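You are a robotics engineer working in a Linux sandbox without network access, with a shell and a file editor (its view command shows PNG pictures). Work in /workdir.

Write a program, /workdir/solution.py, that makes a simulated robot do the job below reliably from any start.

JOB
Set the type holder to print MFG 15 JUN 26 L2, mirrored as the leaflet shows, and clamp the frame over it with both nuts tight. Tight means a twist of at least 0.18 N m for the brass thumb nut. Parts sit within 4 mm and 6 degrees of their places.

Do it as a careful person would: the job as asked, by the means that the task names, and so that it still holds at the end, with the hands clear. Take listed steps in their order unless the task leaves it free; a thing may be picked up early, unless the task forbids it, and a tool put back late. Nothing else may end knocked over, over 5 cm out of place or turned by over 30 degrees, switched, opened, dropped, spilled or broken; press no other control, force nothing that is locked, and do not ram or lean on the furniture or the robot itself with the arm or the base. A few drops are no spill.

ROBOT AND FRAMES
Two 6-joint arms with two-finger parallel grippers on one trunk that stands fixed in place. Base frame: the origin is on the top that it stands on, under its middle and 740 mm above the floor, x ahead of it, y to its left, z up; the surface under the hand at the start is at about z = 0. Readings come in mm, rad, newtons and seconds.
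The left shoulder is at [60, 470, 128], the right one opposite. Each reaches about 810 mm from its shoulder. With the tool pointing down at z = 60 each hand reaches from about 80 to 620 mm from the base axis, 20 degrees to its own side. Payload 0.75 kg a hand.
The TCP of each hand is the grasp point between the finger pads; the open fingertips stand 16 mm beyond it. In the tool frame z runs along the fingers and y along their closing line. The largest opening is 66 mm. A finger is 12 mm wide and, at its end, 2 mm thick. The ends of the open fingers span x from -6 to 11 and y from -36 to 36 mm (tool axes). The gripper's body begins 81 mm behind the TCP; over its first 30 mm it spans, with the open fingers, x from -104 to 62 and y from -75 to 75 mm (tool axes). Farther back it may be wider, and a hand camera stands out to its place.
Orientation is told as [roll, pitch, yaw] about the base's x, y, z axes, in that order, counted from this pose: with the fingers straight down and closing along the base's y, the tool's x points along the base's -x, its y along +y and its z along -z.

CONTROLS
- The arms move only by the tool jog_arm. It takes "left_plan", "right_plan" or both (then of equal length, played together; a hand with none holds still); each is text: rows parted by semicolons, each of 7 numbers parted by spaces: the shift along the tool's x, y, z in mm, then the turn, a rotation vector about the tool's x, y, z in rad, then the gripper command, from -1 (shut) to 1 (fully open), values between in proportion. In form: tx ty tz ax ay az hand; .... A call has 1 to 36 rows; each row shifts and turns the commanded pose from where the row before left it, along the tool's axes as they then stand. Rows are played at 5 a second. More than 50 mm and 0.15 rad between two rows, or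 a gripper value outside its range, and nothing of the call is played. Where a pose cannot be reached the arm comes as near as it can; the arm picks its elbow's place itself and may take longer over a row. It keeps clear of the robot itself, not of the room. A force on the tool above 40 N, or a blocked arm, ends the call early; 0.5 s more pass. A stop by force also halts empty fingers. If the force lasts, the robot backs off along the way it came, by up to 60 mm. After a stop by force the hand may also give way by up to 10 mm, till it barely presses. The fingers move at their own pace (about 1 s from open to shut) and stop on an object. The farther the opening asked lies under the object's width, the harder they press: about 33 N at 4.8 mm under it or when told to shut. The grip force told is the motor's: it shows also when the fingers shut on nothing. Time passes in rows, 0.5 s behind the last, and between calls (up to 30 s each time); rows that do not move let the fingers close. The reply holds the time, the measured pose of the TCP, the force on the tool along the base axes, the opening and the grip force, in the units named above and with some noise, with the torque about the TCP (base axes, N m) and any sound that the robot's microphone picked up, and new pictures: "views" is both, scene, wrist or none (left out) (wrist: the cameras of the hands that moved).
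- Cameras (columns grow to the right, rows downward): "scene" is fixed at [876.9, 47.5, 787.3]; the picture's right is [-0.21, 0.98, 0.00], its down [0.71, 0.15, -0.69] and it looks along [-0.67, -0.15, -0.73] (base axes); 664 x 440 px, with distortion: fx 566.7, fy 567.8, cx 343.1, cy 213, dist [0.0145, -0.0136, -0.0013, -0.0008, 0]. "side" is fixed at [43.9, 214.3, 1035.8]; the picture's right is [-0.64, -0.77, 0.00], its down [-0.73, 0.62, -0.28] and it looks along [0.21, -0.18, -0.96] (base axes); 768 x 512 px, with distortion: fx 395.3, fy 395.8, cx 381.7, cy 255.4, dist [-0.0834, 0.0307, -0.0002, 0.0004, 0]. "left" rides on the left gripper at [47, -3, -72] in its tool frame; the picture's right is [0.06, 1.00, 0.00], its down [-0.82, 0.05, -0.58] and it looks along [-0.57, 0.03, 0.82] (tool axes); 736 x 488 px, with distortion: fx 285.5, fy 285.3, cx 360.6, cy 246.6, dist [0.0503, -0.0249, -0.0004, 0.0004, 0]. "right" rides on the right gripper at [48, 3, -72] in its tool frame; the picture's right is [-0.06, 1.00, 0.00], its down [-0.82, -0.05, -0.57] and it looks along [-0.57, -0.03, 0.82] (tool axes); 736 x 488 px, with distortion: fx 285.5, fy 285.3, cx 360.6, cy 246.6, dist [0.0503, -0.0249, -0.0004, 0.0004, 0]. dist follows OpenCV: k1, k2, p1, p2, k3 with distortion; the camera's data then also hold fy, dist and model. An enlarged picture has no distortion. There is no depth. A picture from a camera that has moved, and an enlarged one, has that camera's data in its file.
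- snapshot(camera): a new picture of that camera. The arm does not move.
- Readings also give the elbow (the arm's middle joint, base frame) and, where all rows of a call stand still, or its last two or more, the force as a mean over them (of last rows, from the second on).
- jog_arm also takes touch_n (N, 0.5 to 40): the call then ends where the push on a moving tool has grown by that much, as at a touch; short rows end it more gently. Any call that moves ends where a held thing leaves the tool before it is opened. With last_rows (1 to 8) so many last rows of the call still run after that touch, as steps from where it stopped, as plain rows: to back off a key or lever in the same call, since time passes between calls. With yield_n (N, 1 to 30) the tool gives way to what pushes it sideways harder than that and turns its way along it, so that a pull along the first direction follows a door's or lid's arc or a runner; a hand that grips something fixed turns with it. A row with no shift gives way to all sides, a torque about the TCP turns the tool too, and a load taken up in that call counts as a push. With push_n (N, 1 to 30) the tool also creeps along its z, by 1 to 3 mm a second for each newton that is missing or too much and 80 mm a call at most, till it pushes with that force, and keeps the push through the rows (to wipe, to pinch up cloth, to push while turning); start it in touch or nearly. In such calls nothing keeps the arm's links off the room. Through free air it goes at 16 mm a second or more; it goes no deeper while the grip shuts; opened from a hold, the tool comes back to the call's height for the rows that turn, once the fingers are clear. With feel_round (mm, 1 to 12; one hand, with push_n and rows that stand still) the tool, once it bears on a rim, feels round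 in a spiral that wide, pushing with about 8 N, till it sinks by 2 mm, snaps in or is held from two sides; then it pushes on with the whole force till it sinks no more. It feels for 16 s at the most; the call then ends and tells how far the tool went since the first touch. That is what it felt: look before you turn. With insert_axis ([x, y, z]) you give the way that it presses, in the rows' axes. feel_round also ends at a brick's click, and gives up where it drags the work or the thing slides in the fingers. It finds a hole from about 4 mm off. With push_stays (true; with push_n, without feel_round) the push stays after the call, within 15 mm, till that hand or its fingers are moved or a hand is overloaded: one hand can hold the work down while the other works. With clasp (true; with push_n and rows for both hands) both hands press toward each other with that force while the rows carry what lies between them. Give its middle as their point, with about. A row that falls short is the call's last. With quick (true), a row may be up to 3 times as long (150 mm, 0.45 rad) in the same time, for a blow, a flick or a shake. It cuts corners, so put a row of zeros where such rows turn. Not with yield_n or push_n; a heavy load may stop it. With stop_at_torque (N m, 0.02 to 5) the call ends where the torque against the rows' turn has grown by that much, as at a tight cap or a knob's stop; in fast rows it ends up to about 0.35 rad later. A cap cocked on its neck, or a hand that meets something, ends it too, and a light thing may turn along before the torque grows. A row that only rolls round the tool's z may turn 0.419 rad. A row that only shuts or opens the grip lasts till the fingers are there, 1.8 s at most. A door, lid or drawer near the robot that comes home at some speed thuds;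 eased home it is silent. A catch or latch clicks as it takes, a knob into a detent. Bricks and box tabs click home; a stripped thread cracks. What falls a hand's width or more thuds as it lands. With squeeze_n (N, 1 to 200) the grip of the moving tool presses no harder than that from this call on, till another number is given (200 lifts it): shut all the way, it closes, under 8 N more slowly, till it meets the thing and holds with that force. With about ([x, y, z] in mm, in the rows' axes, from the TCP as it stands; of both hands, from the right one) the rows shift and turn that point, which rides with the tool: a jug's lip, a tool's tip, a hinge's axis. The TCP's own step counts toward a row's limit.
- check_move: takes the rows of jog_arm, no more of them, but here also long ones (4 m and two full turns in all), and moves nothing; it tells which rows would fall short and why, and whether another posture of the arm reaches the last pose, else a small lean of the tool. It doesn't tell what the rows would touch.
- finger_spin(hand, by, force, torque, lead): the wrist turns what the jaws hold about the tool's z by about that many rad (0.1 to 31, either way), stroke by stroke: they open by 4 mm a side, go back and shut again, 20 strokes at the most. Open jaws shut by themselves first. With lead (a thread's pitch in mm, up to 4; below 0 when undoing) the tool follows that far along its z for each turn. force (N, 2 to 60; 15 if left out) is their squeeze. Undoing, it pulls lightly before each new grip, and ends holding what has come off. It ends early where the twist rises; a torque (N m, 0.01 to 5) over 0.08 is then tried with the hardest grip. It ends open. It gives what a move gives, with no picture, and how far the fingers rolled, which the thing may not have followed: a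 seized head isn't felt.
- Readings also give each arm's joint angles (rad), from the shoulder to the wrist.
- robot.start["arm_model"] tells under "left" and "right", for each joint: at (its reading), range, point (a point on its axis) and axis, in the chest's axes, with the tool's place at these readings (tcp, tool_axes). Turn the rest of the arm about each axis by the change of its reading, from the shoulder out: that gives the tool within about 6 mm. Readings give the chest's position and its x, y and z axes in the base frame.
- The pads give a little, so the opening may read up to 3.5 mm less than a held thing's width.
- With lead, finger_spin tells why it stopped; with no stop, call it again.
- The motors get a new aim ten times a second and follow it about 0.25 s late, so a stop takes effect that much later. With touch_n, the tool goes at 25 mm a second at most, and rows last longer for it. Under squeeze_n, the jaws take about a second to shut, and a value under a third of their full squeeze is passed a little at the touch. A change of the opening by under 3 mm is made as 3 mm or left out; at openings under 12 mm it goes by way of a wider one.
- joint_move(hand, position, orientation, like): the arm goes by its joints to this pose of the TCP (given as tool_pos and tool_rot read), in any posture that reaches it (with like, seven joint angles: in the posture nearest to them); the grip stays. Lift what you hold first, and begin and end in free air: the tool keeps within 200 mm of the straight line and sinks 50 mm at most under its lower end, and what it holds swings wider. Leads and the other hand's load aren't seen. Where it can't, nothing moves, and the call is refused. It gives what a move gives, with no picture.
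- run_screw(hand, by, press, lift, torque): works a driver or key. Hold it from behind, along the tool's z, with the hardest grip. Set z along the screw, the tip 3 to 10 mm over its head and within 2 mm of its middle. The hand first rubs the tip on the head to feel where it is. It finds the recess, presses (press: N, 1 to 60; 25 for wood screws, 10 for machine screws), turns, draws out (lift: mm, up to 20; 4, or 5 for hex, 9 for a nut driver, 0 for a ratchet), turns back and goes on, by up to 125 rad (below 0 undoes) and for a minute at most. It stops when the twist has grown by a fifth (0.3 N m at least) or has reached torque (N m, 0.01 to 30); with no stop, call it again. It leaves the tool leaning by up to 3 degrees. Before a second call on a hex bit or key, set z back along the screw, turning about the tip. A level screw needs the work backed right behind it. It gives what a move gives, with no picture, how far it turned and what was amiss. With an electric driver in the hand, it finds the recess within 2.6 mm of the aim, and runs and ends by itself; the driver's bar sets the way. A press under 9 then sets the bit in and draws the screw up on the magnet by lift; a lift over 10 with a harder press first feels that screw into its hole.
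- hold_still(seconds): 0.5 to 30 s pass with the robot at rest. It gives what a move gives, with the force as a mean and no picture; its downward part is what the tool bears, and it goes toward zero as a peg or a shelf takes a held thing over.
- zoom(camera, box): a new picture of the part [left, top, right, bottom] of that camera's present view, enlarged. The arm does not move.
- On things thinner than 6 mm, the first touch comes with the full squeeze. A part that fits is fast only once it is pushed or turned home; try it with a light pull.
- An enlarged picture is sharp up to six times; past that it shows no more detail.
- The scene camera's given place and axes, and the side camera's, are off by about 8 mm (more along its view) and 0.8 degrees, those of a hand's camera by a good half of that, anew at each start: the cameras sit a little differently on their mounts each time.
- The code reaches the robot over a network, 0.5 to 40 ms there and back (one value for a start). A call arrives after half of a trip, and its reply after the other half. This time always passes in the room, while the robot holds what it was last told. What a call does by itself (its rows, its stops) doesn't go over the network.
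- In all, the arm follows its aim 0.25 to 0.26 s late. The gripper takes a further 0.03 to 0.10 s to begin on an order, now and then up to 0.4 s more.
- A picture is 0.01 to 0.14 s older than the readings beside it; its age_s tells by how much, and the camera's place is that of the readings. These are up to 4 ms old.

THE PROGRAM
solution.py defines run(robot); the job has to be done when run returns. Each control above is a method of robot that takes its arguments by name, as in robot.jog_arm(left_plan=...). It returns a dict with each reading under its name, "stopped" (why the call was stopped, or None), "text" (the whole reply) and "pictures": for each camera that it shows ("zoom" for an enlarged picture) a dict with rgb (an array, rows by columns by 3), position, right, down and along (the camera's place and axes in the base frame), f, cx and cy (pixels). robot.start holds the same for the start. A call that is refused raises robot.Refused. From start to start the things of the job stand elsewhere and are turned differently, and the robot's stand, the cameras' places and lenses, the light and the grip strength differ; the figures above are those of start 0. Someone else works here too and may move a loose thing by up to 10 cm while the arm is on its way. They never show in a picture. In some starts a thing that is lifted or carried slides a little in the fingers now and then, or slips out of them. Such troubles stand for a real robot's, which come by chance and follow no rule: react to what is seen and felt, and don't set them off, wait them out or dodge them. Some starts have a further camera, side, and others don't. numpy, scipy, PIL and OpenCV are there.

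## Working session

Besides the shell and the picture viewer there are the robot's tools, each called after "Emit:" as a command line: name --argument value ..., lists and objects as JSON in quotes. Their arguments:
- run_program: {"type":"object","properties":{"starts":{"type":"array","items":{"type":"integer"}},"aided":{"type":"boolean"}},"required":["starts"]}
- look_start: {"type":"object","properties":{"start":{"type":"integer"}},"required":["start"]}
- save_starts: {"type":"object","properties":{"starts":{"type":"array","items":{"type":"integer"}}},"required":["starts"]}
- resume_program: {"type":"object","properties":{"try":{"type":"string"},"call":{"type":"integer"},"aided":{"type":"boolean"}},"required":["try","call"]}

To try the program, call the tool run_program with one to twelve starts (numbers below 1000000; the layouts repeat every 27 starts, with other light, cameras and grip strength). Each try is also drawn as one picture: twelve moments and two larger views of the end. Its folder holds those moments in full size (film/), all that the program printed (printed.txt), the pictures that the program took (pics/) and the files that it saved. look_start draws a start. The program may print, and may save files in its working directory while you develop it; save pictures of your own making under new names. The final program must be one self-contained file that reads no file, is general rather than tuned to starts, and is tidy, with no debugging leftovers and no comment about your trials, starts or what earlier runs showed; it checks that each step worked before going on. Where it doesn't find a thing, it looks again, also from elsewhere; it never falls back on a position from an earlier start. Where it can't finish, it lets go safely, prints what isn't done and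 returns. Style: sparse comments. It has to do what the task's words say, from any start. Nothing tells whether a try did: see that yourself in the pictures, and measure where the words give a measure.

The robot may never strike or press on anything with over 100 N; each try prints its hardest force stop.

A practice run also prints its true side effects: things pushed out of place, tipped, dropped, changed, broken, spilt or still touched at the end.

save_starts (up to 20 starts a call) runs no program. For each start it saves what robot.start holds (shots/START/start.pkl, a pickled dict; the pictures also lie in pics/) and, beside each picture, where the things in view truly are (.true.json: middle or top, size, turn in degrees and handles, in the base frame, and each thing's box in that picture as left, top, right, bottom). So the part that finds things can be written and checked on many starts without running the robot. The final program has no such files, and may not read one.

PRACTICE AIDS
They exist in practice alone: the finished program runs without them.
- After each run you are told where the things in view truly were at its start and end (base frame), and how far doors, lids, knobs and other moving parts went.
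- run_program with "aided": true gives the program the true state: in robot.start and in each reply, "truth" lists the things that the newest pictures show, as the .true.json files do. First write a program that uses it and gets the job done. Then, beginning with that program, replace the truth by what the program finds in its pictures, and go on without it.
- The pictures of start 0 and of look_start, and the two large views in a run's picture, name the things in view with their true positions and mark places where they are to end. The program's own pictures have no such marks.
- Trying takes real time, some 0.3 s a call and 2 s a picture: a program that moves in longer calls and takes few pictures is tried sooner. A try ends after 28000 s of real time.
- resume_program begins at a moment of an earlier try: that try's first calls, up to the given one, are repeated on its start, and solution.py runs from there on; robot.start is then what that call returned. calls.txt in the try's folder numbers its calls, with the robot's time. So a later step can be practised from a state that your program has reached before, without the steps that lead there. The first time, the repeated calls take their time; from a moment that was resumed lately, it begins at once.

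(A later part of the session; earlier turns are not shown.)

Emit:
run_program --starts '[8,3,7,10]'

```text
start 8: the program ran to its end; ended at 221 s after 182 calls; force stops 0; side effects: none; picture: runs/037_start8/film.png
truly, at the start (base frame, mm): mfg type middle [224.0, 245.0, 19.0], turned -94.0 degrees; figure one type middle [108.0, 195.0, 19.0], turned -94.0 degrees; figure five type middle [160.0, 133.0, 19.0], turned -94.0 degrees; june type middle [172.0, 306.0, 19.0], turned -94.0 degrees; figure two type middle [116.0, 310.0, 19.0], turned -94.0 degrees; figure six type middle [215.0, 129.0, 19.0], turned -94.0 degrees; letter l type middle [168.0, 249.0, 19.0], turned -94.0 degrees; figure two type middle [219.0, 187.0, 19.0], turned -94.0 degrees; clamp frame middle [268.0, -306.0, 17.0], turned -120.0 degrees; brass thumb nut middle [154.0, 1.0, 6.0], turned -175.0 degrees; brass thumb nut middle [357.0, -94.0, 6.0], turned -69.0 degrees; leaflet middle [529.0, 22.0, 133.0], turned -93.0 degrees; july type middle [164.0, 191.0, 19.0], turned -94.0 degrees; exp type middle [104.0, 137.0, 19.0], turned -94.0 degrees; figure three type middle [228.0, 303.0, 19.0], turned -94.0 degrees; type case middle [166.0, 220.0, 6.0], turned -94.0 degrees
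truly, at the end (base frame, mm): mfg type middle [226.0, 243.0, 19.0], turned -94.0 degrees; figure one type middle [113.0, 191.0, 19.0], turned -94.0 degrees; figure five type middle [163.0, 129.0, 19.0], turned -93.0 degrees; june type middle [172.0, 304.0, 19.0], turned -94.0 degrees; figure two type middle [116.0, 308.0, 19.0], turned -94.0 degrees; figure six type middle [222.0, 127.0, 19.0], turned -93.0 degrees; letter l type middle [177.0, 247.0, 19.0], turned -93.0 degrees; figure two type middle [220.0, 184.0, 19.0], turned -94.0 degrees; clamp frame middle [268.0, -306.0, 17.0], turned -120.0 degrees; brass thumb nut middle [154.0, 1.0, 6.0], turned -175.0 degrees; brass thumb nut middle [357.0, -94.0, 6.0], turned -69.0 degrees; figure three type middle [228.0, 300.0, 19.0], turned -94.0 degrees; july type middle [164.0, 188.0, 19.0], turned -94.0 degrees; type case middle [166.0, 217.0, 6.0], turned -94.0 degrees; figure seven type middle [112.0, 250.0, 19.0], turned -94.0 degrees; exp type middle [104.0, 134.0, 19.0], turned -94.0 degrees
149  1 isn't where it was

start 3: the program ran to its end; ended at 244 s after 206 calls; force stops 0; side effects: none; picture: runs/037_start3/film.png
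truly, at the start (base frame, mm): mfg type middle [346.0, 297.0, 19.0], turned -97.0 degrees; figure one type middle [228.0, 253.0, 19.0], turned -97.0 degrees; figure five type middle [276.0, 188.0, 19.0], turned -97.0 degrees; june type middle [297.0, 361.0, 19.0], turned -97.0 degrees; figure two type middle [242.0, 368.0, 19.0], turned -97.0 degrees; figure six type middle [332.0, 181.0, 19.0], turned -97.0 degrees; letter l type middle [290.0, 303.0, 19.0], turned -97.0 degrees; figure two type middle [339.0, 239.0, 19.0], turned -97.0 degrees; clamp frame middle [311.0, -349.0, 17.0], turned -59.0 degrees; brass thumb nut middle [339.0, -58.0, 6.0], turned 25.0 degrees; brass thumb nut middle [341.0, -112.0, 6.0], turned 76.0 degrees; figure three type middle [353.0, 354.0, 19.0], turned -97.0 degrees; july type middle [283.0, 246.0, 19.0], turned -97.0 degrees; leaflet middle [552.0, 34.0, 133.0], turned -92.0 degrees; type case middle [287.0, 275.0, 6.0], turned -97.0 degrees; figure seven type middle [235.0, 310.0, 19.0], turned -97.0 degrees
truly, at the end (base frame, mm): mfg type middle [348.0, 297.0, 19.0], turned -97.0 degrees; figure one type middle [228.0, 255.0, 19.0], turned -98.0 degrees; figure five type middle [282.0, 187.0, 19.0], turned -97.0 degrees; june type middle [298.0, 359.0, 19.0], turned -97.0 degrees; figure two type middle [245.0, 366.0, 19.0], turned -97.0 degrees; figure six type middle [337.0, 182.0, 19.0], turned -97.0 degrees; letter l type middle [299.0, 302.0, 19.0], turned -97.0 degrees; figure two type middle [340.0, 237.0, 19.0], turned -97.0 degrees; clamp frame middle [311.0, -349.0, 17.0], turned -59.0 degrees; brass thumb nut middle [339.0, -58.0, 6.0], turned 25.0 degrees; brass thumb nut middle [341.0, -112.0, 6.0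], turned 76.0 degrees; figure three type middle [354.0, 352.0, 19.0], turned -97.0 degrees; july type middle [284.0, 244.0, 19.0], turned -97.0 degrees; type case middle [288.0, 273.0, 6.0], turned -97.0 degrees; figure seven type middle [236.0, 308.0, 19.0], turned -97.0 degrees; exp type middle [222.0, 193.0, 19.0], turned -97.0 degrees
173  1 isn't where it was

start 7: the program ran to its end; ended at 251 s after 210 calls; force stops 0; side effects: none; picture: runs/037_start7/film.png
truly, at the start (base frame, mm): mfg type middle [176.0, 286.0, 19.0], turned -57.0 degrees; figure one type middle [115.0, 176.0, 19.0], turned -57.0 degrees; figure five type middle [193.0, 158.0, 19.0], turned -57.0 degrees; june type middle [97.0, 303.0, 19.0], turned -57.0 degrees; figure two type middle [51.0, 273.0, 19.0], turned -57.0 degrees; figure six type middle [240.0, 189.0, 19.0], turned -57.0 degrees; letter l type middle [129.0, 255.0, 19.0], turned -57.0 degrees; figure two type middle [208.0, 238.0, 19.0], turned -57.0 degrees; clamp frame middle [262.0, -355.0, 17.0], turned -90.0 degrees; brass thumb nut middle [127.0, -199.0, 6.0], turned 169.0 degrees; brass thumb nut middle [38.0, -216.0, 6.0], turned 31.0 degrees; leaflet middle [513.0, -34.0, 133.0], turned -81.0 degrees; exp type middle [147.0, 127.0, 19.0], turned -57.0 degrees; july type middle [161.0, 207.0, 19.0], turned -57.0 degrees; figure three type middle [144.0, 334.0, 19.0], turned -57.0 degrees; type case middle [145.0, 231.0, 6.0], turned -57.0 degrees
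truly, at the end (base frame, mm): mfg type middle [177.0, 283.0, 19.0], turned -58.0 degrees; figure one type middle [120.0, 171.0, 19.0], turned -55.0 degrees; figure five type middle [199.0, 156.0, 19.0], turned -54.0 degrees; june type middle [98.0, 302.0, 19.0], turned -57.0 degrees; figure two type middle [51.0, 271.0, 19.0], turned -57.0 degrees; figure six type middle [243.0, 187.0, 19.0], turned -56.0 degrees; letter l type middle [140.0, 246.0, 19.0], turned -55.0 degrees; figure two type middle [210.0, 238.0, 19.0], turned -56.0 degrees; clamp frame middle [262.0, -355.0, 17.0], turned -90.0 degrees; brass thumb nut middle [127.0, -199.0, 6.0], turned 169.0 degrees; brass thumb nut middle [38.0, -216.0, 6.0], turned 31.0 degrees; figure three type middle [144.0, 333.0, 19.0], turned -57.0 degrees; july type middle [162.0, 205.0, 19.0], turned -57.0 degrees; type case middle [146.0, 229.0, 6.0], turned -57.0 degrees; figure seven type middle [83.0, 223.0, 19.0], turned -57.0 degrees; exp type middle [147.0, 126.0, 19.0], turned -57.0 degrees
252  MFG isn't in the fingers

start 10: the program ran to its end; ended at 276 s after 220 calls; force stops 0; side effects: none; picture: runs/037_start10/film.png
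truly, at the start (base frame, mm): mfg type middle [256.0, 246.0, 19.0], turned -120.0 degrees; figure one type middle [130.0, 253.0, 19.0], turned -120.0 degrees; figure five type middle [149.0, 174.0, 19.0], turned -120.0 degrees; june type middle [237.0, 324.0, 19.0], turned -120.0 degrees; figure two type middle [189.0, 353.0, 19.0], turned -120.0 degrees; figure six type middle [197.0, 146.0, 19.0], turned -120.0 degrees; letter l type middle [208.0, 274.0, 19.0], turned -120.0 degrees; figure two type middle [227.0, 196.0, 19.0], turned -120.0 degrees; clamp frame middle [238.0, -322.0, 17.0], turned -99.0 degrees; brass thumb nut middle [354.0, -16.0, 6.0], turned -74.0 degrees; brass thumb nut middle [380.0, -119.0, 6.0], turned -117.0 degrees; figure three type middle [285.0, 296.0, 19.0], turned -120.0 degrees; leaflet middle [563.0, -46.0, 133.0], turned -101.0 degrees; july type middle [178.0, 224.0, 19.0], turned -120.0 degrees; exp type middle [101.0, 203.0, 19.0], turned -120.0 degrees; type case middle [193.0, 249.0, 6.0], turned -120.0 degrees
truly, at the end (base frame, mm): mfg type middle [260.0, 244.0, 19.0], turned -120.0 degrees; figure one type middle [141.0, 251.0, 19.0], turned -118.0 degrees; figure five type middle [156.0, 174.0, 19.0], turned -119.0 degrees; june type middle [238.0, 323.0, 19.0], turned -120.0 degrees; figure two type middle [194.0, 354.0, 19.0], turned -119.0 degrees; figure six type middle [203.0, 147.0, 19.0], turned -120.0 degrees; letter l type middle [213.0, 275.0, 19.0], turned -119.0 degrees; figure two type middle [227.0, 194.0, 19.0], turned -120.0 degrees; clamp frame middle [238.0, -322.0, 17.0], turned -99.0 degrees; brass thumb nut middle [354.0, -16.0, 6.0], turned -74.0 degrees; brass thumb nut middle [380.0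, -119.0, 6.0], turned -117.0 degrees; figure three type middle [286.0, 294.0, 19.0], turned -120.0 degrees; july type middle [179.0, 223.0, 19.0], turned -120.0 degrees; type case middle [193.0, 248.0, 6.0], turned -120.0 degrees; figure seven type middle [160.0, 301.0, 19.0], turned -120.0 degrees; exp type middle [101.0, 201.0, 19.0], turned -120.0 degrees
```

```bash
cd /workdir && wc -l src/*.py && cat src/10_geo.py src/20_pic.py
```

```text
   72 src/10_geo.py
  211 src/20_pic.py
  236 src/30_models.py
  165 src/35_find.py
  300 src/40_arm.py
  211 src/50_bench.py
  192 src/60_sorts.py
  149 src/70_frame.py
  218 src/80_nuts.py
   34 src/90_run.py
 1788 total
"""Sets MFG 15 JUN 26 L2 in the type holder, lays the frame over it and tightens both nuts.

Lengths are in mm and angles in rad; a pose is a 4 x 4 matrix. A part's x runs along the
line of type towards its first word, its y away from the label and its z up.
"""
from functools import lru_cache, partial
from itertools import product

import cv2
import numpy as np
from scipy.spatial.transform import Rotation

X, Y, Z = np.eye(3)
FINGERS_DOWN = np.diag([-1.0, 1.0, -1.0])
TABLE_LOW, TABLE_SIZE = (-40, -560), (600, 1080)


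def rot(vector):
    return cv2.Rodrigues(np.asarray(vector, float))[0]


def rotvec(matrix):
    return Rotation.from_matrix(matrix[:3, :3]).as_rotvec()


def pose(place=(0, 0, 0), turn=np.eye(3)):
    T = np.eye(4)
    T[:3, :3], T[:3, 3] = turn, place
    return T


def flat(x, y, z, yaw):
    return pose((x, y, z), rot(Z * yaw))


def shifted(T, by):
    return pose(T[:3, 3] + by, T[:3, :3])


def inv(T):
    return pose(-T[:3, :3].T @ T[:3, 3], T[:3, :3].T)


def carry(T, points):
    return np.asarray(points, float) @ T[:3, :3].T + T[:3, 3]


def yaw_of(T):
    return np.arctan2(T[1, 0], T[0, 0])


def wrap(angle, period=2 * np.pi):
    return (angle + period / 2) % period - period / 2


def norm(v):
    return float(np.linalg.norm(v))


def unit(v):
    return v / np.maximum(np.linalg.norm(v, axis=-1, keepdims=True), 1e-9)


def upright(axes):
    u, _, v = np.linalg.svd(np.array(axes, float).T)
    return u @ v


def levelling(up):
    """The smallest turn that brings the direction up onto z."""
    axis = np.cross(up, Z)
    return rot(unit(axis) * np.arctan2(norm(axis), up[2]))


class Picture:
    """An undistorted picture, its camera's pose and a mask of what can be seen in it."""

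    def __init__(self, data, camera=None):
        self.K = np.array([[data["f"], 0, data["cx"]], [0, data.get("fy", data["f"]), data["cy"]], [0, 0, 1.0]])
        rgb = np.ascontiguousarray(data["rgb"], np.uint8)
        self.h, self.w = rgb.shape[:2]
        self.free = np.ones((self.h, self.w), np.uint8)
        if data.get("dist") is not None:
            maps = cv2.initUndistortRectifyMap(self.K, np.array(data["dist"], float), None, self.K,
                                               (self.w, self.h), cv2.CV_32FC1)
            rgb = cv2.remap(rgb, *maps, cv2.INTER_CUBIC, borderMode=cv2.BORDER_REPLICATE)
            self.free = cv2.remap(self.free, *maps, cv2.INTER_NEAREST)
        self.rgb = rgb
        self.soft = cv2.GaussianBlur(rgb.astype(np.float32), (0, 0), 0.8)
        self.told = pose(data["position"], upright([data["right"], data["down"], data["along"]]))
        self.camera = self.told if camera is None else camera
        self._distances = None

    @property
    def eye(self):
        return self.camera[:3, 3]

    def pixels(self, points):
        c = carry(inv(self.camera), points)
        return c[..., :2] / np.maximum(c[..., 2:], 1.0) * np.diag(self.K)[:2] + self.K[:2, 2]

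    def on_level(self, pixels, z):
        xy = (np.asarray(pixels, float) - self.K[:2, 2]) / np.diag(self.K)[:2]
        rays = np.concatenate([xy, np.ones_like(xy[..., :1])], -1) @ self.camera[:3, :3].T
        return self.eye + rays * (z - self.eye[2]) / np.minimum(rays[..., 2:], -1e-3)

    def scale(self, point):
        """Pixels to the millimetre at that point."""
        return self.K[0, 0] / max(carry(inv(self.camera), point)[2], 20.0)

    def shows(self, pixels, margin=3, free=None):
        u, v = np.moveaxis(np.rint(np.clip(pixels, -9, 9999)).astype(int), -1, 0)
        inside = (u >= margin) & (v >= margin) & (u < self.w - margin) & (v < self.h - margin)
        free = self.free if free is None else free
        return inside & (free[np.clip(v, 0, self.h - 1), np.clip(u, 0, self.w - 1)] > 0)

    def without(self, *bodies, grow=3):
        """The mask of what can be seen past these convex bodies, each given by its corners."""
        free = self.free.copy()
        for corners in bodies:
            blank(free, cv2.convexHull(np.clip(self.pixels(corners), -5000, 5000).astype(np.int32)), grow)
        return free

    def sample(self, pixels, image=None):
        p = np.asarray(pixels, np.float32)
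        grid = p.reshape(-1, p.shape[-2], 2)
        out = cv2.remap(self.soft if image is None else image, grid, None, cv2.INTER_LINEAR,
                        borderMode=cv2.BORDER_REPLICATE)
        return out.reshape(p.shape[:-1] + out.shape[2:])

    def from_above(self, image, z, scale, hidden=0.0):
        """The image laid on the table's level z; a pixel's column and row are its x and y."""
        x, y = (np.arange(0, size * scale, dtype=np.float32) / scale + low for low, size in zip(TABLE_LOW, TABLE_SIZE))
        M = (self.K @ inv(self.camera)[:3]).astype(np.float32)
        u, v, depth = (m[0] * x + (m[1] * y + m[2] * np.float32(z) + m[3])[:, None] for m in M)
        depth = np.maximum(depth, np.float32(1e-3))
        maps = np.clip(u / depth, -9, 9999), np.clip(v / depth, -9, 9999)
        seen = cv2.remap(self.free, *maps, cv2.INTER_NEAREST) > 0
        return np.where(seen, cv2.remap(image, *maps, cv2.INTER_LINEAR), np.float32(hidden)), seen

    def tint(self, weights):
        """A weighted sum of red, green and blue, as a share of the brightness."""
        return self.soft @ np.array(weights, np.float32) / (self.soft.max(2) + 30)

    def distances(self):
        """For eight directions, each pixel's distance to an edge that faces that way."""
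        if self._distances is None:
            image = cv2.GaussianBlur(self.soft, (0, 0), 0.7)
            gx, gy = cv2.Sobel(image, -1, 1, 0), cv2.Sobel(image, -1, 0, 1)
            best = (gx * gx + gy * gy).argmax(2)[..., None]
            gx, gy = np.take_along_axis(gx, best, 2)[..., 0], np.take_along_axis(gy, best, 2)[..., 0]
            low = float(np.clip(2.5 * np.median(np.hypot(gx, gy)), 10, 24))
            edges = cv2.Canny((gx * 8).astype(np.int16), (gy * 8).astype(np.int16), low * 8, low * 16,
                              L2gradient=True) > 0
            facing = np.arctan2(gy, gx)
            self._distances = np.stack([
                cv2.distanceTransform((~(edges & (abs(wrap(facing - k * np.pi / 8, np.pi)) < 0.33))).astype(np.uint8),
                                      cv2.DIST_L2, 3) for k in range(8)])
        return self._distances

    def edge_offsets(self, pixels, normals, reach):
        """How far along each normal the likeliest edge lies, and its contrast."""
        steps = np.arange(-reach - 1, reach + 1.01, 0.5)
        line = pixels[:, None] + steps[:, None] * normals[:, None]
        along = (normals[:, ::-1] * [1, -1])[:, None]
        profile = sum(self.sample(line + k * along) for k in (-1.5, 0, 1.5)) / 3
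        slope = np.linalg.norm(profile[:, 2:] - profile[:, :-2], axis=2)
        before, here, after, steps = slope[:, :-2], slope[:, 1:-1], slope[:, 2:], steps[2:-2]
        peaks = np.where((here >= before) & (here > after), here, 0)
        pick = np.arange(len(pixels)), (np.sqrt(peaks) * np.exp(-(steps / reach) ** 2)).argmax(1)
        curve = np.minimum(before[pick] - 2 * here[pick] + after[pick], -1e-6)
        return steps[pick[1]] + np.clip(0.25 * (before[pick] - after[pick]) / curve, -0.5, 0.5), peaks[pick]


def blank(mask, outline, grow):
    outline = np.asarray(outline, np.int32).reshape(-1, 1, 2)
    cv2.fillPoly(mask, [outline], 0)
    cv2.polylines(mask, [outline], True, 0, 2 * grow + 1)


class Fit:
    """Fits a part's pose to the edges in a picture.

    model(eye) gives the part's visible edges for an eye in the part's frame. The pose may
    differ from the guess by about spread: shifts and turns in the part's axes, about pivot.
    """

    def __init__(self, picture, model, guess, spread, pivot=(0, 0, 0), free=None):
        self.picture, self.model, self.spread = picture, model, np.array(spread, float)
        self.free = picture.free if free is None else free
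        self.pivot, self.guess = np.array(pivot, float), guess
        self.rng = np.random.default_rng(0)
        self.pose, self.change, self.error, self.score, self.count = guess, np.zeros(6), self.spread, 0.0, 0

    def moved(self, change):
        return self.guess @ pose(self.pivot + change[:3], rot(change[3:])) @ pose(-self.pivot)

    def points(self, change, most, visible=True):
        T, picture = self.moved(change), self.picture
        edges = np.array(self.model(carry(inv(T), picture.eye)), float)
        ends = picture.pixels(carry(T, edges))
        counts = np.clip(np.linalg.norm(ends[:, 1] - ends[:, 0], axis=1) / 4, 1, 80).astype(int)
        which = np.repeat(np.arange(len(edges)), counts)
        share = np.concatenate([(np.arange(n) + 1) / (n + 1) for n in counts])[:, None]
        along = edges[which, 1] - edges[which, 0]
        points = edges[which, 0] + share * along
        pixels = picture.pixels(carry(T, points))
        tangents = unit(picture.pixels(carry(T, points + 0.01 * unit(along))) - pixels)
        keep = np.flatnonzero(picture.shows(pixels, 4, self.free) | (not visible))
        if len(keep) > most:
            weight = np.cumsum(counts[which[keep]] ** -0.5)
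            keep = keep[np.unique(np.searchsorted(weight, (np.arange(most) + 0.5) / most * weight[-1]))]
        return points[keep], pixels[keep], tangents[keep, ::-1] * [1, -1]

    def projected(self, points, changes):
        M = self.picture.K @ inv(self.picture.camera)[:3] @ self.guess
        turns = M[:, :3] @ Rotation.from_rotvec(changes[:, 3:]).as_matrix()
        shifts = (self.pivot + changes[:, :3]) @ M[:, :3].T + M[:, 3]
        c = (points - self.pivot).astype(np.float32) @ turns.transpose(0, 2, 1).astype(np.float32)
        c += shifts[:, None].astype(np.float32)
        return c[..., :2] / np.maximum(c[..., 2:], 1.0)

    def misfit(self, points, normals, changes, cap):
        picture = self.picture
        pixels = self.projected(points, changes)
        u = np.clip(pixels[..., 0] + 0.5, 0, picture.w - 1).astype(int)
        v = np.clip(pixels[..., 1] + 0.5, 0, picture.h - 1).astype(int)
        facing = np.rint(np.arctan2(normals[:, 1], normals[:, 0]) * 8 / np.pi).astype(int) % 8
        cost = np.minimum(picture.distances()[facing, v, u] / cap, 1)
        hidden = (self.free[v, u] == 0) | (u % (picture.w - 1) == 0) | (v % (picture.h - 1) == 0)
        return np.where(hidden, 0.7, cost).mean(1) + 0.002 * ((changes / self.spread) ** 2).sum(1)

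    def search(self, starts=5):
        """Tries a grid of shifts and yaws, follows up the best and refines the winner."""
        points, _, normals = self.points(np.zeros(6), 110)
        if len(points) < 8:
            return self
        probe = self.projected(points, np.vstack([np.zeros(6), np.diag(self.spread) * 0.01]))
        travel = np.linalg.norm(probe[1:] - probe[0], axis=2).mean(1) * 100 + 1e-3
        gridded = [0, 1, 5]
        cap = max(3.0, (np.prod(np.maximum(4 * travel[gridded], 4)) / 6000) ** (1 / 3))
        sides = [np.linspace(-2, 2, 2 * int(2 * travel[k] / cap + 0.5) + 1) * self.spread[k] * (4 * travel[k] >= cap)
                 for k in gridded]
        grid = np.zeros((int(np.prod([len(s) for s in sides])), 6))
        grid[:, gridded] = np.stack(np.meshgrid(*sides), -1).reshape(-1, 3)
        cost = self.misfit(points, normals, grid, 1.5 * cap)
        step = self.spread * np.minimum(cap / travel, 1)
        found = []
        for _ in range(starts):
            if np.isfinite(cost.min()):
                start = grid[cost.argmin()]
                found.append(self.descend(points, normals, start, step, cap))
                cost[(abs(grid - start) / step).max(1) < 1.7] = np.inf
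        return self.refine(min(found, key=lambda f: f[0])[1])

    def descend(self, points, normals, change, step, cap):
        cover = np.diag(step * [1, 1, 1.5, 1.5, 1.5, 1]) ** 2
        for limit in np.geomspace(1.5 * cap, 2.5, 7):
            cloud = np.vstack([change, self.rng.multivariate_normal(change, cover, 250, method="cholesky")])
            cost = self.misfit(points, normals, cloud, limit)
            best = cloud[np.argsort(cost)[:25]]
            change, cover = (best[0] + best.mean(0)) / 2, 1.3 * np.cov(best.T) + 0.1 * cover
        return cost.min(), change

    def refine(self, change=np.zeros(6), reaches=(4, 3, 2, 2)):
        for reach in reaches:
            points, pixels, normals = self.points(change, 500)
            if len(points) < 8:
                return self
            offsets, contrast = self.picture.edge_offsets(pixels, normals, reach)
            nudges = np.diag([0.1, 0.1, 0.1, 0.002, 0.002, 0.002])
            moves = self.projected(points, change + nudges) - self.projected(points, change - nudges)
            J = (moves * normals).sum(2).T / (2 * np.diag(nudges))
            step, prior = np.zeros(6), np.diag(self.spread ** -2.0)
            for width in (reach / 2, reach / 3, reach / 4, reach / 5):
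                weights = np.clip(contrast / 4 - 0.5, 0, 1) / (1 + ((offsets - J @ step) / width) ** 2) ** 2
                H = J.T @ (J * weights[:, None]) + prior
                step = np.linalg.solve(H, J.T @ (weights * offsets) - prior @ change)
            change = change + step
        agree = (abs(offsets - J @ step) < 0.9) & (contrast > 2.5)
        self.change, self.pose, self.error = change, self.moved(change), np.sqrt(np.diag(np.linalg.inv(H)))
        self.score, self.count = float(agree.mean()), int(agree.sum())
        return self
```

```bash
cd /workdir && cat src/30_models.py src/35_find.py
```

```text
HOLDER_TOP, SLOT_DEPTH, SLOT_END, SLOT_SIDE, STUD_AT, STUD_HEIGHT = 36.0, 12.0, 79.35, 11.45, 112.0, 14.0
FRAME_THICKNESS, FRAME_RESTING = 5.0, 19.0
NUT_RADIUS, NUT_HEIGHT = 13.0, 11.0
CASE_FLOOR, SORT_HEIGHT, SHOULDER, FOOT_HEIGHT, FOOT_SIDE, BODY_SIDE, BEVEL = 4.0, 30.0, 28.0, 12.0, 11.0, 8.5, 0.8
FINGERTIP = np.array([3.7, 0, 16.0])

LINE = ["MFG", "1", "5", "JUN", "2", "6", "L", "2"]

# The faces as seen from above, in tenths of a mm; each outline has the raised part on its right.
GLYPHS = {
    "MFG": "142,-67 142,17 139,22 107,-21 73,26 72,-66 52,-66 52,63 71,63 108,15 144,63 162,64 162,-66; 4,-67 4,-8 "
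           "-40,-9 -40,13 4,13 4,42 -40,42 -40,64 25,64 26,-66; -137,-68 -164,-59 -164,1 -121,1 -121,-21 -142,-21 "
           "-142,-40 -132,-45 -114,-46 -91,-36 -80,-19 -77,-2 -79,15 -92,33 -112,42 -131,42 -162,30 -162,54 -128,66 "
           "-94,61 -73,46 -60,25 -55,-1 -60,-28 -74,-49 -94,-63 -121,-69",
    "JUN": "-131,-36 -130,64 -114,64 -114,4 -111,-4 -51,65 -37,65 -37,-36 -54,-36 -54,35 -116,-35; 6,-34 -5,-26 "
           "-14,-13 -17,3 -16,65 1,64 1,-7 14,-18 32,-20 45,-15 53,-5 53,65 70,65 70,1 66,-16 56,-29 31,-37; 108,-67 "
           "98,-58 92,-45 91,65 109,65 109,-38 113,-48 128,-51 126,-68",
    "JUL": "-114,-36 -114,-19 -71,-19 -71,65 -53,65 -53,-35; -10,-34 -20,-27 -30,-13 -33,2 -32,65 -15,64 -15,-6 "
           "-1,-18 17,-20 30,-15 37,-5 37,65 54,65 54,3 51,-14 40,-28 16,-38; 89,-67 76,-47 76,58 77,64 93,65 93,-36 "
           "96,-48 113,-52 110,-68",
    "EXP": "83,-68 83,-46 139,-45 139,-12 86,-12 87,10 138,11 138,43 84,42 85,65 162,65 162,-68; -66,-68 -9,0 -63,65 "
           "-32,65 7,19 45,64 74,65 21,1 80,-68 47,-68 6,-17 -37,-68; -101,-68 -101,-14 -137,-11 -151,-4 -161,10 "
           "-163,25 -160,40 -153,53 -135,64 -78,65 -77,-68; -101,9 -102,43 -121,43 -134,40 -139,30 -136,17 -126,10",
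    "1": "-12,-69 -12,64 11,65 11,-68",
    "2": "-42,-68 -42,-45 1,-44 -22,-13 -32,9 -34,24 -29,46 -11,62 13,65 28,60 39,53 39,21 23,37 9,42 -7,37 -12,19 "
         "-3,-4 41,-63 43,-67",
    "3": "2,-68 -20,-63 -34,-43 -36,-18 -24,3 -31,15 -34,30 -30,46 -23,55 -10,62 10,65 31,60 31,37 27,36 9,42 -4,40"
         " -10,35 -10,21 1,13 14,12 14,-10 -5,-12 -12,-21 -13,-32 -7,-40 3,-45 18,-43 34,-35 34,-59 19,-66",
    "5": "-19,-64 -34,-45 -39,-26 -35,-7 -24,9 7,20 6,44 -33,43 -32,65 28,65 28,-5 -4,-6 -13,-15 -16,-27 -10,-38 "
         "9,-46 38,-36 38,-59 9,-69",
    "6": "-23,-64 -37,-46 -40,-28 -38,-13 -29,1 -15,9 9,11 -1,27 -25,47 -12,65 9,48 26,27 37,3 39,-21 36,-39 28,-54"
         " 15,-63 -5,-67; 3,-45 13,-38 17,-29 16,-16 -1,-11 -15,-16 -19,-31 -10,-43",
    "7": "15,-67 -44,65 43,65 43,41 -4,41 -8,41 36,-58",
    "L": "-41,-68 -41,-46 16,-45 17,64 40,65 39,-67",
}


def loop(points):
    return list(zip(points, points[1:] + points[:1]))


def rectangle(x0, x1, y0, y1, z):
    return loop([(x0, y0, z), (x1, y0, z), (x1, y1, z), (x0, y1, z)])


def arc(x, y, z, radius, middle=0.0, half=np.pi, pieces=16):
    """Short tangents to a level circle."""
    angles = middle + half * ((2 * np.arange(pieces) + 1) / pieces - 1)
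    out = np.stack([np.cos(angles), np.sin(angles), 0 * angles], 1)
    along = np.cross(Z, out) * radius * 0.1
    return list(zip((x, y, z) + radius * out - along, (x, y, z) + radius * out + along))


def cylinder(eye, x, y, bottom, top, radius, pieces=8):
    """The outline of an upright cylinder."""
    towards = np.arctan2(eye[1] - y, eye[0] - x)
    half = np.arccos(min(radius / max(np.hypot(eye[0] - x, eye[1] - y), 1e-6), 1))
    edges = arc(x, y, top, radius, towards + np.pi, np.pi - half, pieces)
    if half > 0.8:
        edges += arc(x, y, bottom, radius, towards, half, pieces)
        for angle in (towards - half, towards + half):
            side = np.array([x + radius * np.cos(angle), y + radius * np.sin(angle), 0])
            edges.append((side + Z * bottom, side + Z * top))
    return edges


def block(x0, x1, y0, y1, z0, z1):
    return np.array([(x, y, z) for x in (x0, x1) for y in (y0, y1) for z in (z0, z1)], float)


def holder_base(eye):
    """The holder's base and label; the origin is the middle of the holder's top."""
    edges = []
    near, far = (eye[1] + (side - eye[1]) * (1 + 27.9 / max(eye[2], 1)) for side in (-22, 22))
    if near > -37:
        edges.append(((-75, -38, -27.9), (75, -38, -27.9)))
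    if near > -34:
        edges += [((x, -38, -27.9), (x, min(near - 1, -24), -27.9)) for x in (-75, 75)]
    if near > -23:
        edges.append(((-75, -24, -27.9), (75, -24, -27.9)))
    if near > -39:
        level = -36 if eye[1] < -40 else -28.5
        edges += [((s * 82, -39.8, level), (s * 124, -39.8, level)) for s in (-1, 1)]
    if far < 38:
        level = -36 if eye[1] > 40 else -28.5
        edges.append(((-124, 39.8, level), (124, 39.8, level)))
    return edges


def holder_edges(eye):
    edges = holder_base(eye) + rectangle(-126, 126, -22, 22, 0) + rectangle(-SLOT_END, SLOT_END, -SLOT_SIDE, SLOT_SIDE, 0)
    for x in (-STUD_AT, STUD_AT):
        edges += cylinder(eye, x, 0, 0, STUD_HEIGHT - 0.2, 2.9, 3)
    return edges


def framed_edges(eye):
    """The holder with the frame on it."""
    return holder_base(eye) + rectangle(-126, 126, -20, 20, FRAME_THICKNESS)


def stud_edges(eye):
    """The origin is the middle of the stud's top."""
    return cylinder(eye, 0, 0, FRAME_THICKNESS - STUD_HEIGHT, -0.2, 2.9)


def frame_edges(eye):
    """The origin is the middle of the frame's top."""
    edges = rectangle(-126, 126, -20, 20, 0) + rectangle(-80.5, 80.5, -9.35, 9.35, 0)
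    for side in (-1, 1):
        edges += arc(side * STUD_AT, 0, 0, 3.8, pieces=8)
        if side * eye[1] > 20 + 0.1 * eye[2]:
            edges.append(((-126, side * 20, -4.8), (126, side * 20, -4.8)))
    return edges


def frame_bars():
    return [block(*x, *y, -FRAME_THICKNESS, 0) for x, y in (((-126, 126), (-20, -9.3)), ((-126, 126), (9.3, 20)),
                                                            ((-126, -80.5), (-20, 20)), ((80.5, 126), (-20, 20)))]


def finger_edges(opening):
    """The fingers' outline as the hand's camera sees it; the origin is the TCP."""
    edges = []
    for side in (-1, 1):
        front, back, root, shoulder, heel = finger_corners(opening, side)[:5]
        edges += [(front, back), (back, root), (shoulder, heel)]
    return lambda eye: edges


def finger_corners(opening, side):
    corners = np.array([(8.8, 0, 16), (-1.3, 0, 16), (-7.8, 0, -24), (8.8, 1.2, 16), (11, 10.3, 0), (14.5, 25, -24),
                        (16, 40, -34), (10, 70, -34), (-15, 0, -72), (-15, 70, -72)])
    return (corners + (0, opening / 2, 0)) * (1, side, 1)


def hand_points(opening):
    """Points on the outside of the fingers and of the gripper's body."""
    fingers = [(x, side * (opening / 2 + out), z) for z, out in ((16, 2), (8, 7), (0, 11), (-12, 18), (-24, 25), (-36, 42))
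               for x in (-7, 12) for side in (-1, 1)]
    return np.array(fingers + [(x, y, -81) for x in (-104, -50, 0, 62) for y in (-75, 0, 75)])


def box_outline(eye, low, high, bevel):
    """The outline of a box with rounded edges."""
    edges = []
    for a, b, c in ((0, 1, 2), (1, 2, 0), (2, 0, 1)):
        for signs in ((-1, -1), (-1, 1), (1, -1), (1, 1)):
            corner = np.where(np.array(signs) > 0, high[[b, c]], low[[b, c]])
            sight = (eye[[b, c]] - corner) * signs
            if sight[0] * sight[1] < 0:
                ends = np.zeros((2, 3))
                ends[:, [b, c]] = corner + bevel * (unit(abs(sight[::-1])) - 1) * signs
                ends[:, a] = low[a] + bevel, high[a] - bevel
                edges.append(ends)
    return edges


def behind(eye, points, low, high):
    """Which points the box hides from the eye."""
    rays = points - eye
    rays = np.where(abs(rays) < 1e-9, 1e-9, rays)
    a, b = (low - eye) / rays, (high - eye) / rays
    return np.minimum(a, b).max(-1) < np.minimum(np.maximum(a, b).min(-1), 1)


def unhidden(eye, edges, boxes, pieces=5):
    edges = np.array(edges, float).reshape(-1, 2, 3)
    marks = edges[:, :1] + np.linspace(0, 1, pieces + 1)[:, None] * (edges[:, 1:] - edges[:, :1])
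    parts = np.stack([marks[:, :-1], marks[:, 1:]], 2).reshape(-1, 2, 3)
    for low, high in boxes:
        parts = parts[~behind(eye, parts, low + 0.4, high - 0.4).any(1)]
    return list(parts)


def sort_width(name):
    return 36.0 if len(name) > 1 else 14.0


def sort_boxes(name):
    """A sort's foot and body; the origin is the middle of its underside."""
    half = sort_width(name) / 2
    return [(np.array([-half, -FOOT_SIDE, 0]), np.array([half, FOOT_SIDE, FOOT_HEIGHT])),
            (np.array([-half, -BODY_SIDE, FOOT_HEIGHT]), np.array([half, BODY_SIDE, SHOULDER]))]


def sort_corners(name):
    half = sort_width(name) / 2
    return np.vstack([block(-half, half, -FOOT_SIDE, FOOT_SIDE, 0, FOOT_HEIGHT),
                      block(-half, half, -BODY_SIDE, BODY_SIDE, SHOULDER, SORT_HEIGHT)])


def glyph_outlines(name):
    return [np.array([p.split(",") for p in outline.split()], float) / 10 for outline in GLYPHS[name].split(";")]


def glyph_edges(eye, name):
    edges = []
    for outline in glyph_outlines(name):
        for a, b in loop(list(outline)):
            facing = (b - a)[0] * (eye[1] - a[1]) > (b - a)[1] * (eye[0] - a[0])
            z = SHOULDER if facing else SORT_HEIGHT
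            edges.append(((*a, z), (*b, z)))
    return edges if eye[2] > SORT_HEIGHT else []


def sort_edges(name):
    def edges(eye):
        foot, body = sort_boxes(name)
        upper = [e for e in box_outline(eye, *body, BEVEL) if e[:, 2].max() > FOOT_HEIGHT + 1]
        return (glyph_edges(eye, name) + unhidden(eye, box_outline(eye, *foot, BEVEL), [body], 3)
                + unhidden(eye, upper, [foot], 2))
    return edges


def line_edges(row, holder=holder_edges):
    """The holder with the sorts of this row in it, each given by its name and place."""
    def edges(eye):
        line = np.array([(-SLOT_END, -BODY_SIDE - 1, 0), (SLOT_END, BODY_SIDE + 1, SORT_HEIGHT - SLOT_DEPTH)])
        found = unhidden(eye, holder(eye), [line], 9)
        for name, u in row:
            place = np.array([u, 0, -SLOT_DEPTH])
            found += list(np.array(glyph_edges(eye - place, name)).reshape(-1, 2, 3) + place)
        return found
    return edges


def nut_corners():
    return np.array([point for z in (0, -NUT_HEIGHT) for point, _ in arc(0, 0, z, NUT_RADIUS)])


def nut_edges(eye):
    """The origin is the middle of the nut's top."""
    return cylinder(eye, 0, 0, -NUT_HEIGHT + 0.3, -0.4, NUT_RADIUS - 0.38, 14) + arc(0, 0, 0, 3.3, pieces=10)


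RED, GREEN = (1, -2, 1), (-1, 2, -1)
GLYPH_SCALE, GLYPH_WINDOW, GLYPH_TURNS = 1.5, 64, 72


def blobs(mask, scale):
    """Each blob's window, its own mask in that window and its area."""
    count, labels, stats, _ = cv2.connectedComponentsWithStats(mask.astype(np.uint8))
    for k in range(1, count):
        x, y, width, height, area = stats[k]
        window = slice(y, y + height), slice(x, x + width)
        yield window, labels[window] == k, area / scale ** 2


def standard(patch):
    patch = cv2.GaussianBlur(patch.astype(np.float32), (0, 0), 0.6 * GLYPH_SCALE).ravel()
    return unit(patch - patch.mean())


@lru_cache
def glyph_bank():
    """Every face at every turn about its red's middle: (name, yaw, middle) and the patterns."""
    keys, patterns = [], []
    for name in GLYPHS:
        outlines = glyph_outlines(name)
        moments = [cv2.moments(o.astype(np.float32)) for o in outlines]
        signs = [-np.sign(cv2.contourArea(o.astype(np.float32), True)) for o in outlines]
        total = sum(s * np.array([m["m10"], m["m01"], m["m00"]]) for s, m in zip(signs, moments))
        middle = total[:2] / total[2]
        for yaw in np.arange(GLYPH_TURNS) * 2 * np.pi / GLYPH_TURNS:
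            turn, image = rot(Z * yaw)[:2, :2], np.zeros((4 * GLYPH_WINDOW,) * 2, np.uint8)
            cv2.fillPoly(image, [np.rint((o - middle) @ turn.T * 4 * GLYPH_SCALE + 2 * GLYPH_WINDOW - 0.5).astype(np.int32)
                                 for o in outlines], 255)
            keys.append((name, yaw, turn @ middle))
            patterns.append(standard(cv2.resize(image, (GLYPH_WINDOW,) * 2, interpolation=cv2.INTER_AREA)))
    return keys, np.array(patterns)


def red_marks(picture, z):
    """The red marks that are wholly in view at level z, each as (middle, patch of its redness)."""
    red = picture.soft @ np.array(RED, np.float32) / (cv2.dilate(picture.soft[..., 0], np.ones((5, 5))) + 30)
    red, seen = picture.from_above(np.maximum(red, 0), z, GLYPH_SCALE)
    red = cv2.morphologyEx(cv2.GaussianBlur(red, (0, 0), 0.7), cv2.MORPH_TOPHAT, np.ones((15, 15)))
    marked = (red > 0.05) & (red > 0.35 * cv2.dilate(red, np.ones((15, 15))))
    border = cv2.dilate((~seen).astype(np.uint8), np.ones((3, 3))) > 0
    for window, own, area in blobs(cv2.dilate(marked.astype(np.uint8), np.ones((6, 6))), GLYPH_SCALE):
        if 60 < area < 900 and max(own.shape) < 50 * GLYPH_SCALE and (own & border[window]).sum() < 12:
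            patch = np.where(own, red[window], 0)
            patch = np.pad(np.clip(patch / np.percentile(patch[own], 90) - 0.25, 0, 0.75), 2).astype(np.float32)
            moments = cv2.moments(patch)
            middle = np.array([moments["m10"], moments["m01"]]) / moments["m00"]
            yield ((middle - 2 + (window[1].start, window[0].start)) / GLYPH_SCALE + TABLE_LOW,
                   cv2.getRectSubPix(patch, (GLYPH_WINDOW + 2,) * 2, tuple(middle)))


def find_sorts(picture, floors=(CASE_FLOOR,)):
    """The upright sorts in view, each as (name, pose, likeness), on the floor that fits it best."""
    keys, patterns = glyph_bank()
    shifts, found = [(1, 1), (0, 1), (2, 1), (1, 0), (1, 2)], []
    for floor in floors:
        for middle, patch in red_marks(picture, floor + SORT_HEIGHT - 0.7):
            likeness = patterns @ np.array([standard(patch[y:y + GLYPH_WINDOW, x:x + GLYPH_WINDOW]) for x, y in shifts]).T
            k, shift = np.unravel_index(likeness.argmax(), likeness.shape)
            name, yaw, offset = keys[k]
            if likeness.max() > 0.8:
                place = middle + (np.array(shifts[shift]) - 1) / GLYPH_SCALE - offset
                found.append((name, flat(*place, floor, yaw), likeness.max()))
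    found.sort(key=lambda sort: -sort[2])
    faces = [picture.on_level(picture.pixels(carry(T, Z * SORT_HEIGHT)), SORT_HEIGHT) for _, T, _ in found]
    return [sort for k, sort in enumerate(found) if all(norm(faces[k] - face) > 8 for face in faces[:k])]


def find_nuts(picture, level=0.0):
    """Fits of the nuts in view that lie at this level."""
    yellow = (picture.soft[..., :2].min(2) - picture.soft[..., 2]) / (picture.soft.max(2) + 30)
    above, _ = picture.from_above(yellow, level + 0.7 * NUT_HEIGHT, 1)
    green, found = picture.tint(GREEN), []

    def share(image, least, T, z, radius):
        ring = picture.pixels(carry(T, [point for point, _ in arc(0, 0, z, radius)]))
        return (picture.sample(ring, image) > least).mean()

    for window, own, area in blobs(cv2.morphologyEx((above > 0.2).astype(np.uint8), cv2.MORPH_OPEN, np.ones((4, 4))), 1):
        middle = np.argwhere(own).mean(0)[::-1] + (window[1].start, window[0].start) + TABLE_LOW
        guess = pose((*middle, level + NUT_HEIGHT))
        if 220 < area < 1300 and (level > 0 or share(green, 0.1, guess, -NUT_HEIGHT / 2, 27) > 0.3):
            fit = Fit(picture, nut_edges, guess, [3, 3, 4, 0.01, 0.01, 1e-4]).search(2)
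            if fit.score > (0.3 if level > 0 else 0.5) and share(yellow, 0.15, fit.pose, 0, 10) > 0.85:
                found.append(fit)
    return found


def top_brightness(picture):
    table = picture.soft[(picture.tint(GREEN) > 0.15) & (picture.free > 0)]
    return np.median(table.mean(1)) if len(table) else np.nan


def find_bars(picture, z, width, light, most=4):
    """Poses at which something as long as the holder may lie on the green top."""
    scale = 0.25
    thing = np.clip(1.3 - picture.tint(GREEN) / 0.15, 0, 1) * (light | (picture.soft.mean(2) < 0.9 * top_brightness(picture)))
    thing, _ = picture.from_above(thing, z, scale, 0.45)
    best, yaws = np.full(thing.shape, -1.0), np.zeros(thing.shape)
    y, x = np.mgrid[-38:39, -38:39] / scale
    for yaw in np.arange(-np.pi, 0, np.pi / 40):
        along, across = abs(x * np.cos(yaw) + y * np.sin(yaw)), abs(y * np.cos(yaw) - x * np.sin(yaw))
        inside = (along < 124) & (across < width / 2)
        around = (along < 146) & (across < width / 2 + 26) & ((along > 130) | (across > width / 2 + 6))
        value = cv2.filter2D(thing, -1, (inside / inside.sum() - around / around.sum()).astype(np.float32))
        best, yaws = np.maximum(best, value), np.where(value > best, yaw, yaws)
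    found = []
    while len(found) < most and best.max() > 0.3:
        row, column = np.unravel_index(best.argmax(), best.shape)
        found.append(flat(*(np.array([column, row]) / scale + TABLE_LOW), z, yaws[row, column]))
        cv2.circle(best, (int(column), int(row)), int(70 * scale), -1, -1)
    return found


def lightness(picture, T):
    """How light a bar's two ends are against the green top."""
    spots = picture.pixels(carry(T, [(x, y, 0) for x in (-100, -90, 90, 100) for y in (-14, 14)]))
    spots = spots[picture.shows(spots)]
    return float(np.median(picture.sample(spots)) / top_brightness(picture)) if len(spots) else np.nan


def find_bar(picture, model, z, width, light, slack):
    """The best fit of the holder (light) or the frame (dark); the camera may be turned by slack."""
    fits = []
    for guess in find_bars(picture, z - 0.1 * width, width, light):
        guess[2, 3] = z
        if (lightness(picture, guess) > 0.75) == light:
            fit = Fit(picture, model, guess, [12, 7, 5 + 150 * slack, slack, slack, 0.05]).search()
            if fit.score > 0.72 and fit.count > 70 and (lightness(picture, fit.pose) > 0.75) == light:
                fits.append(fit)
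    return max(fits, key=lambda fit: fit.score * fit.count, default=None)


def find_holder(picture, slack=0.015):
    return find_bar(picture, holder_edges, HOLDER_TOP, 76, True, slack)


def find_frame(picture, slack=0.015):
    return find_bar(picture, frame_edges, FRAME_RESTING, 40, False, slack)


def best_frame(picture, guesses, spread, least):
    """The best fit of the frame from these guesses that is dark all over its top."""
    dark, found = picture.soft.mean(2) / top_brightness(picture), []
    top = [(x, y, 0) for x in range(-120, 121, 15) for y in (-17, -12.5, 12.5, 17)]
    for guess in guesses:
        fit = Fit(picture, frame_edges, guess, spread).search(3)
        spots = picture.pixels(carry(fit.pose, top))
        spots = spots[picture.shows(spots)]
        if fit.score > least and len(spots) > 30 and (picture.sample(spots, dark) < 0.8).mean() > 0.85:
            found.append(fit)
    return max(found, key=lambda fit: fit.score, default=None)


def find_fallen_frame(picture):
    """The best fit of a frame that lies on the table or leans on something."""
    guesses = [guess @ pose(turn=rot(Y * pitch)) for z, pitch in ((FRAME_THICKNESS, 0), (25, -0.15), (25, 0.15), (50, 0))
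               for guess in find_bars(picture, z, 40, False, 2) if guess[0, 3] < 430]
    fit = best_frame(picture, guesses, [12, 7, 8, 0.08, 0.05, 0.05], 0.7)
    return fit if fit and fit.count > 150 and abs(fit.pose[2, 1]) < 0.4 else None
```

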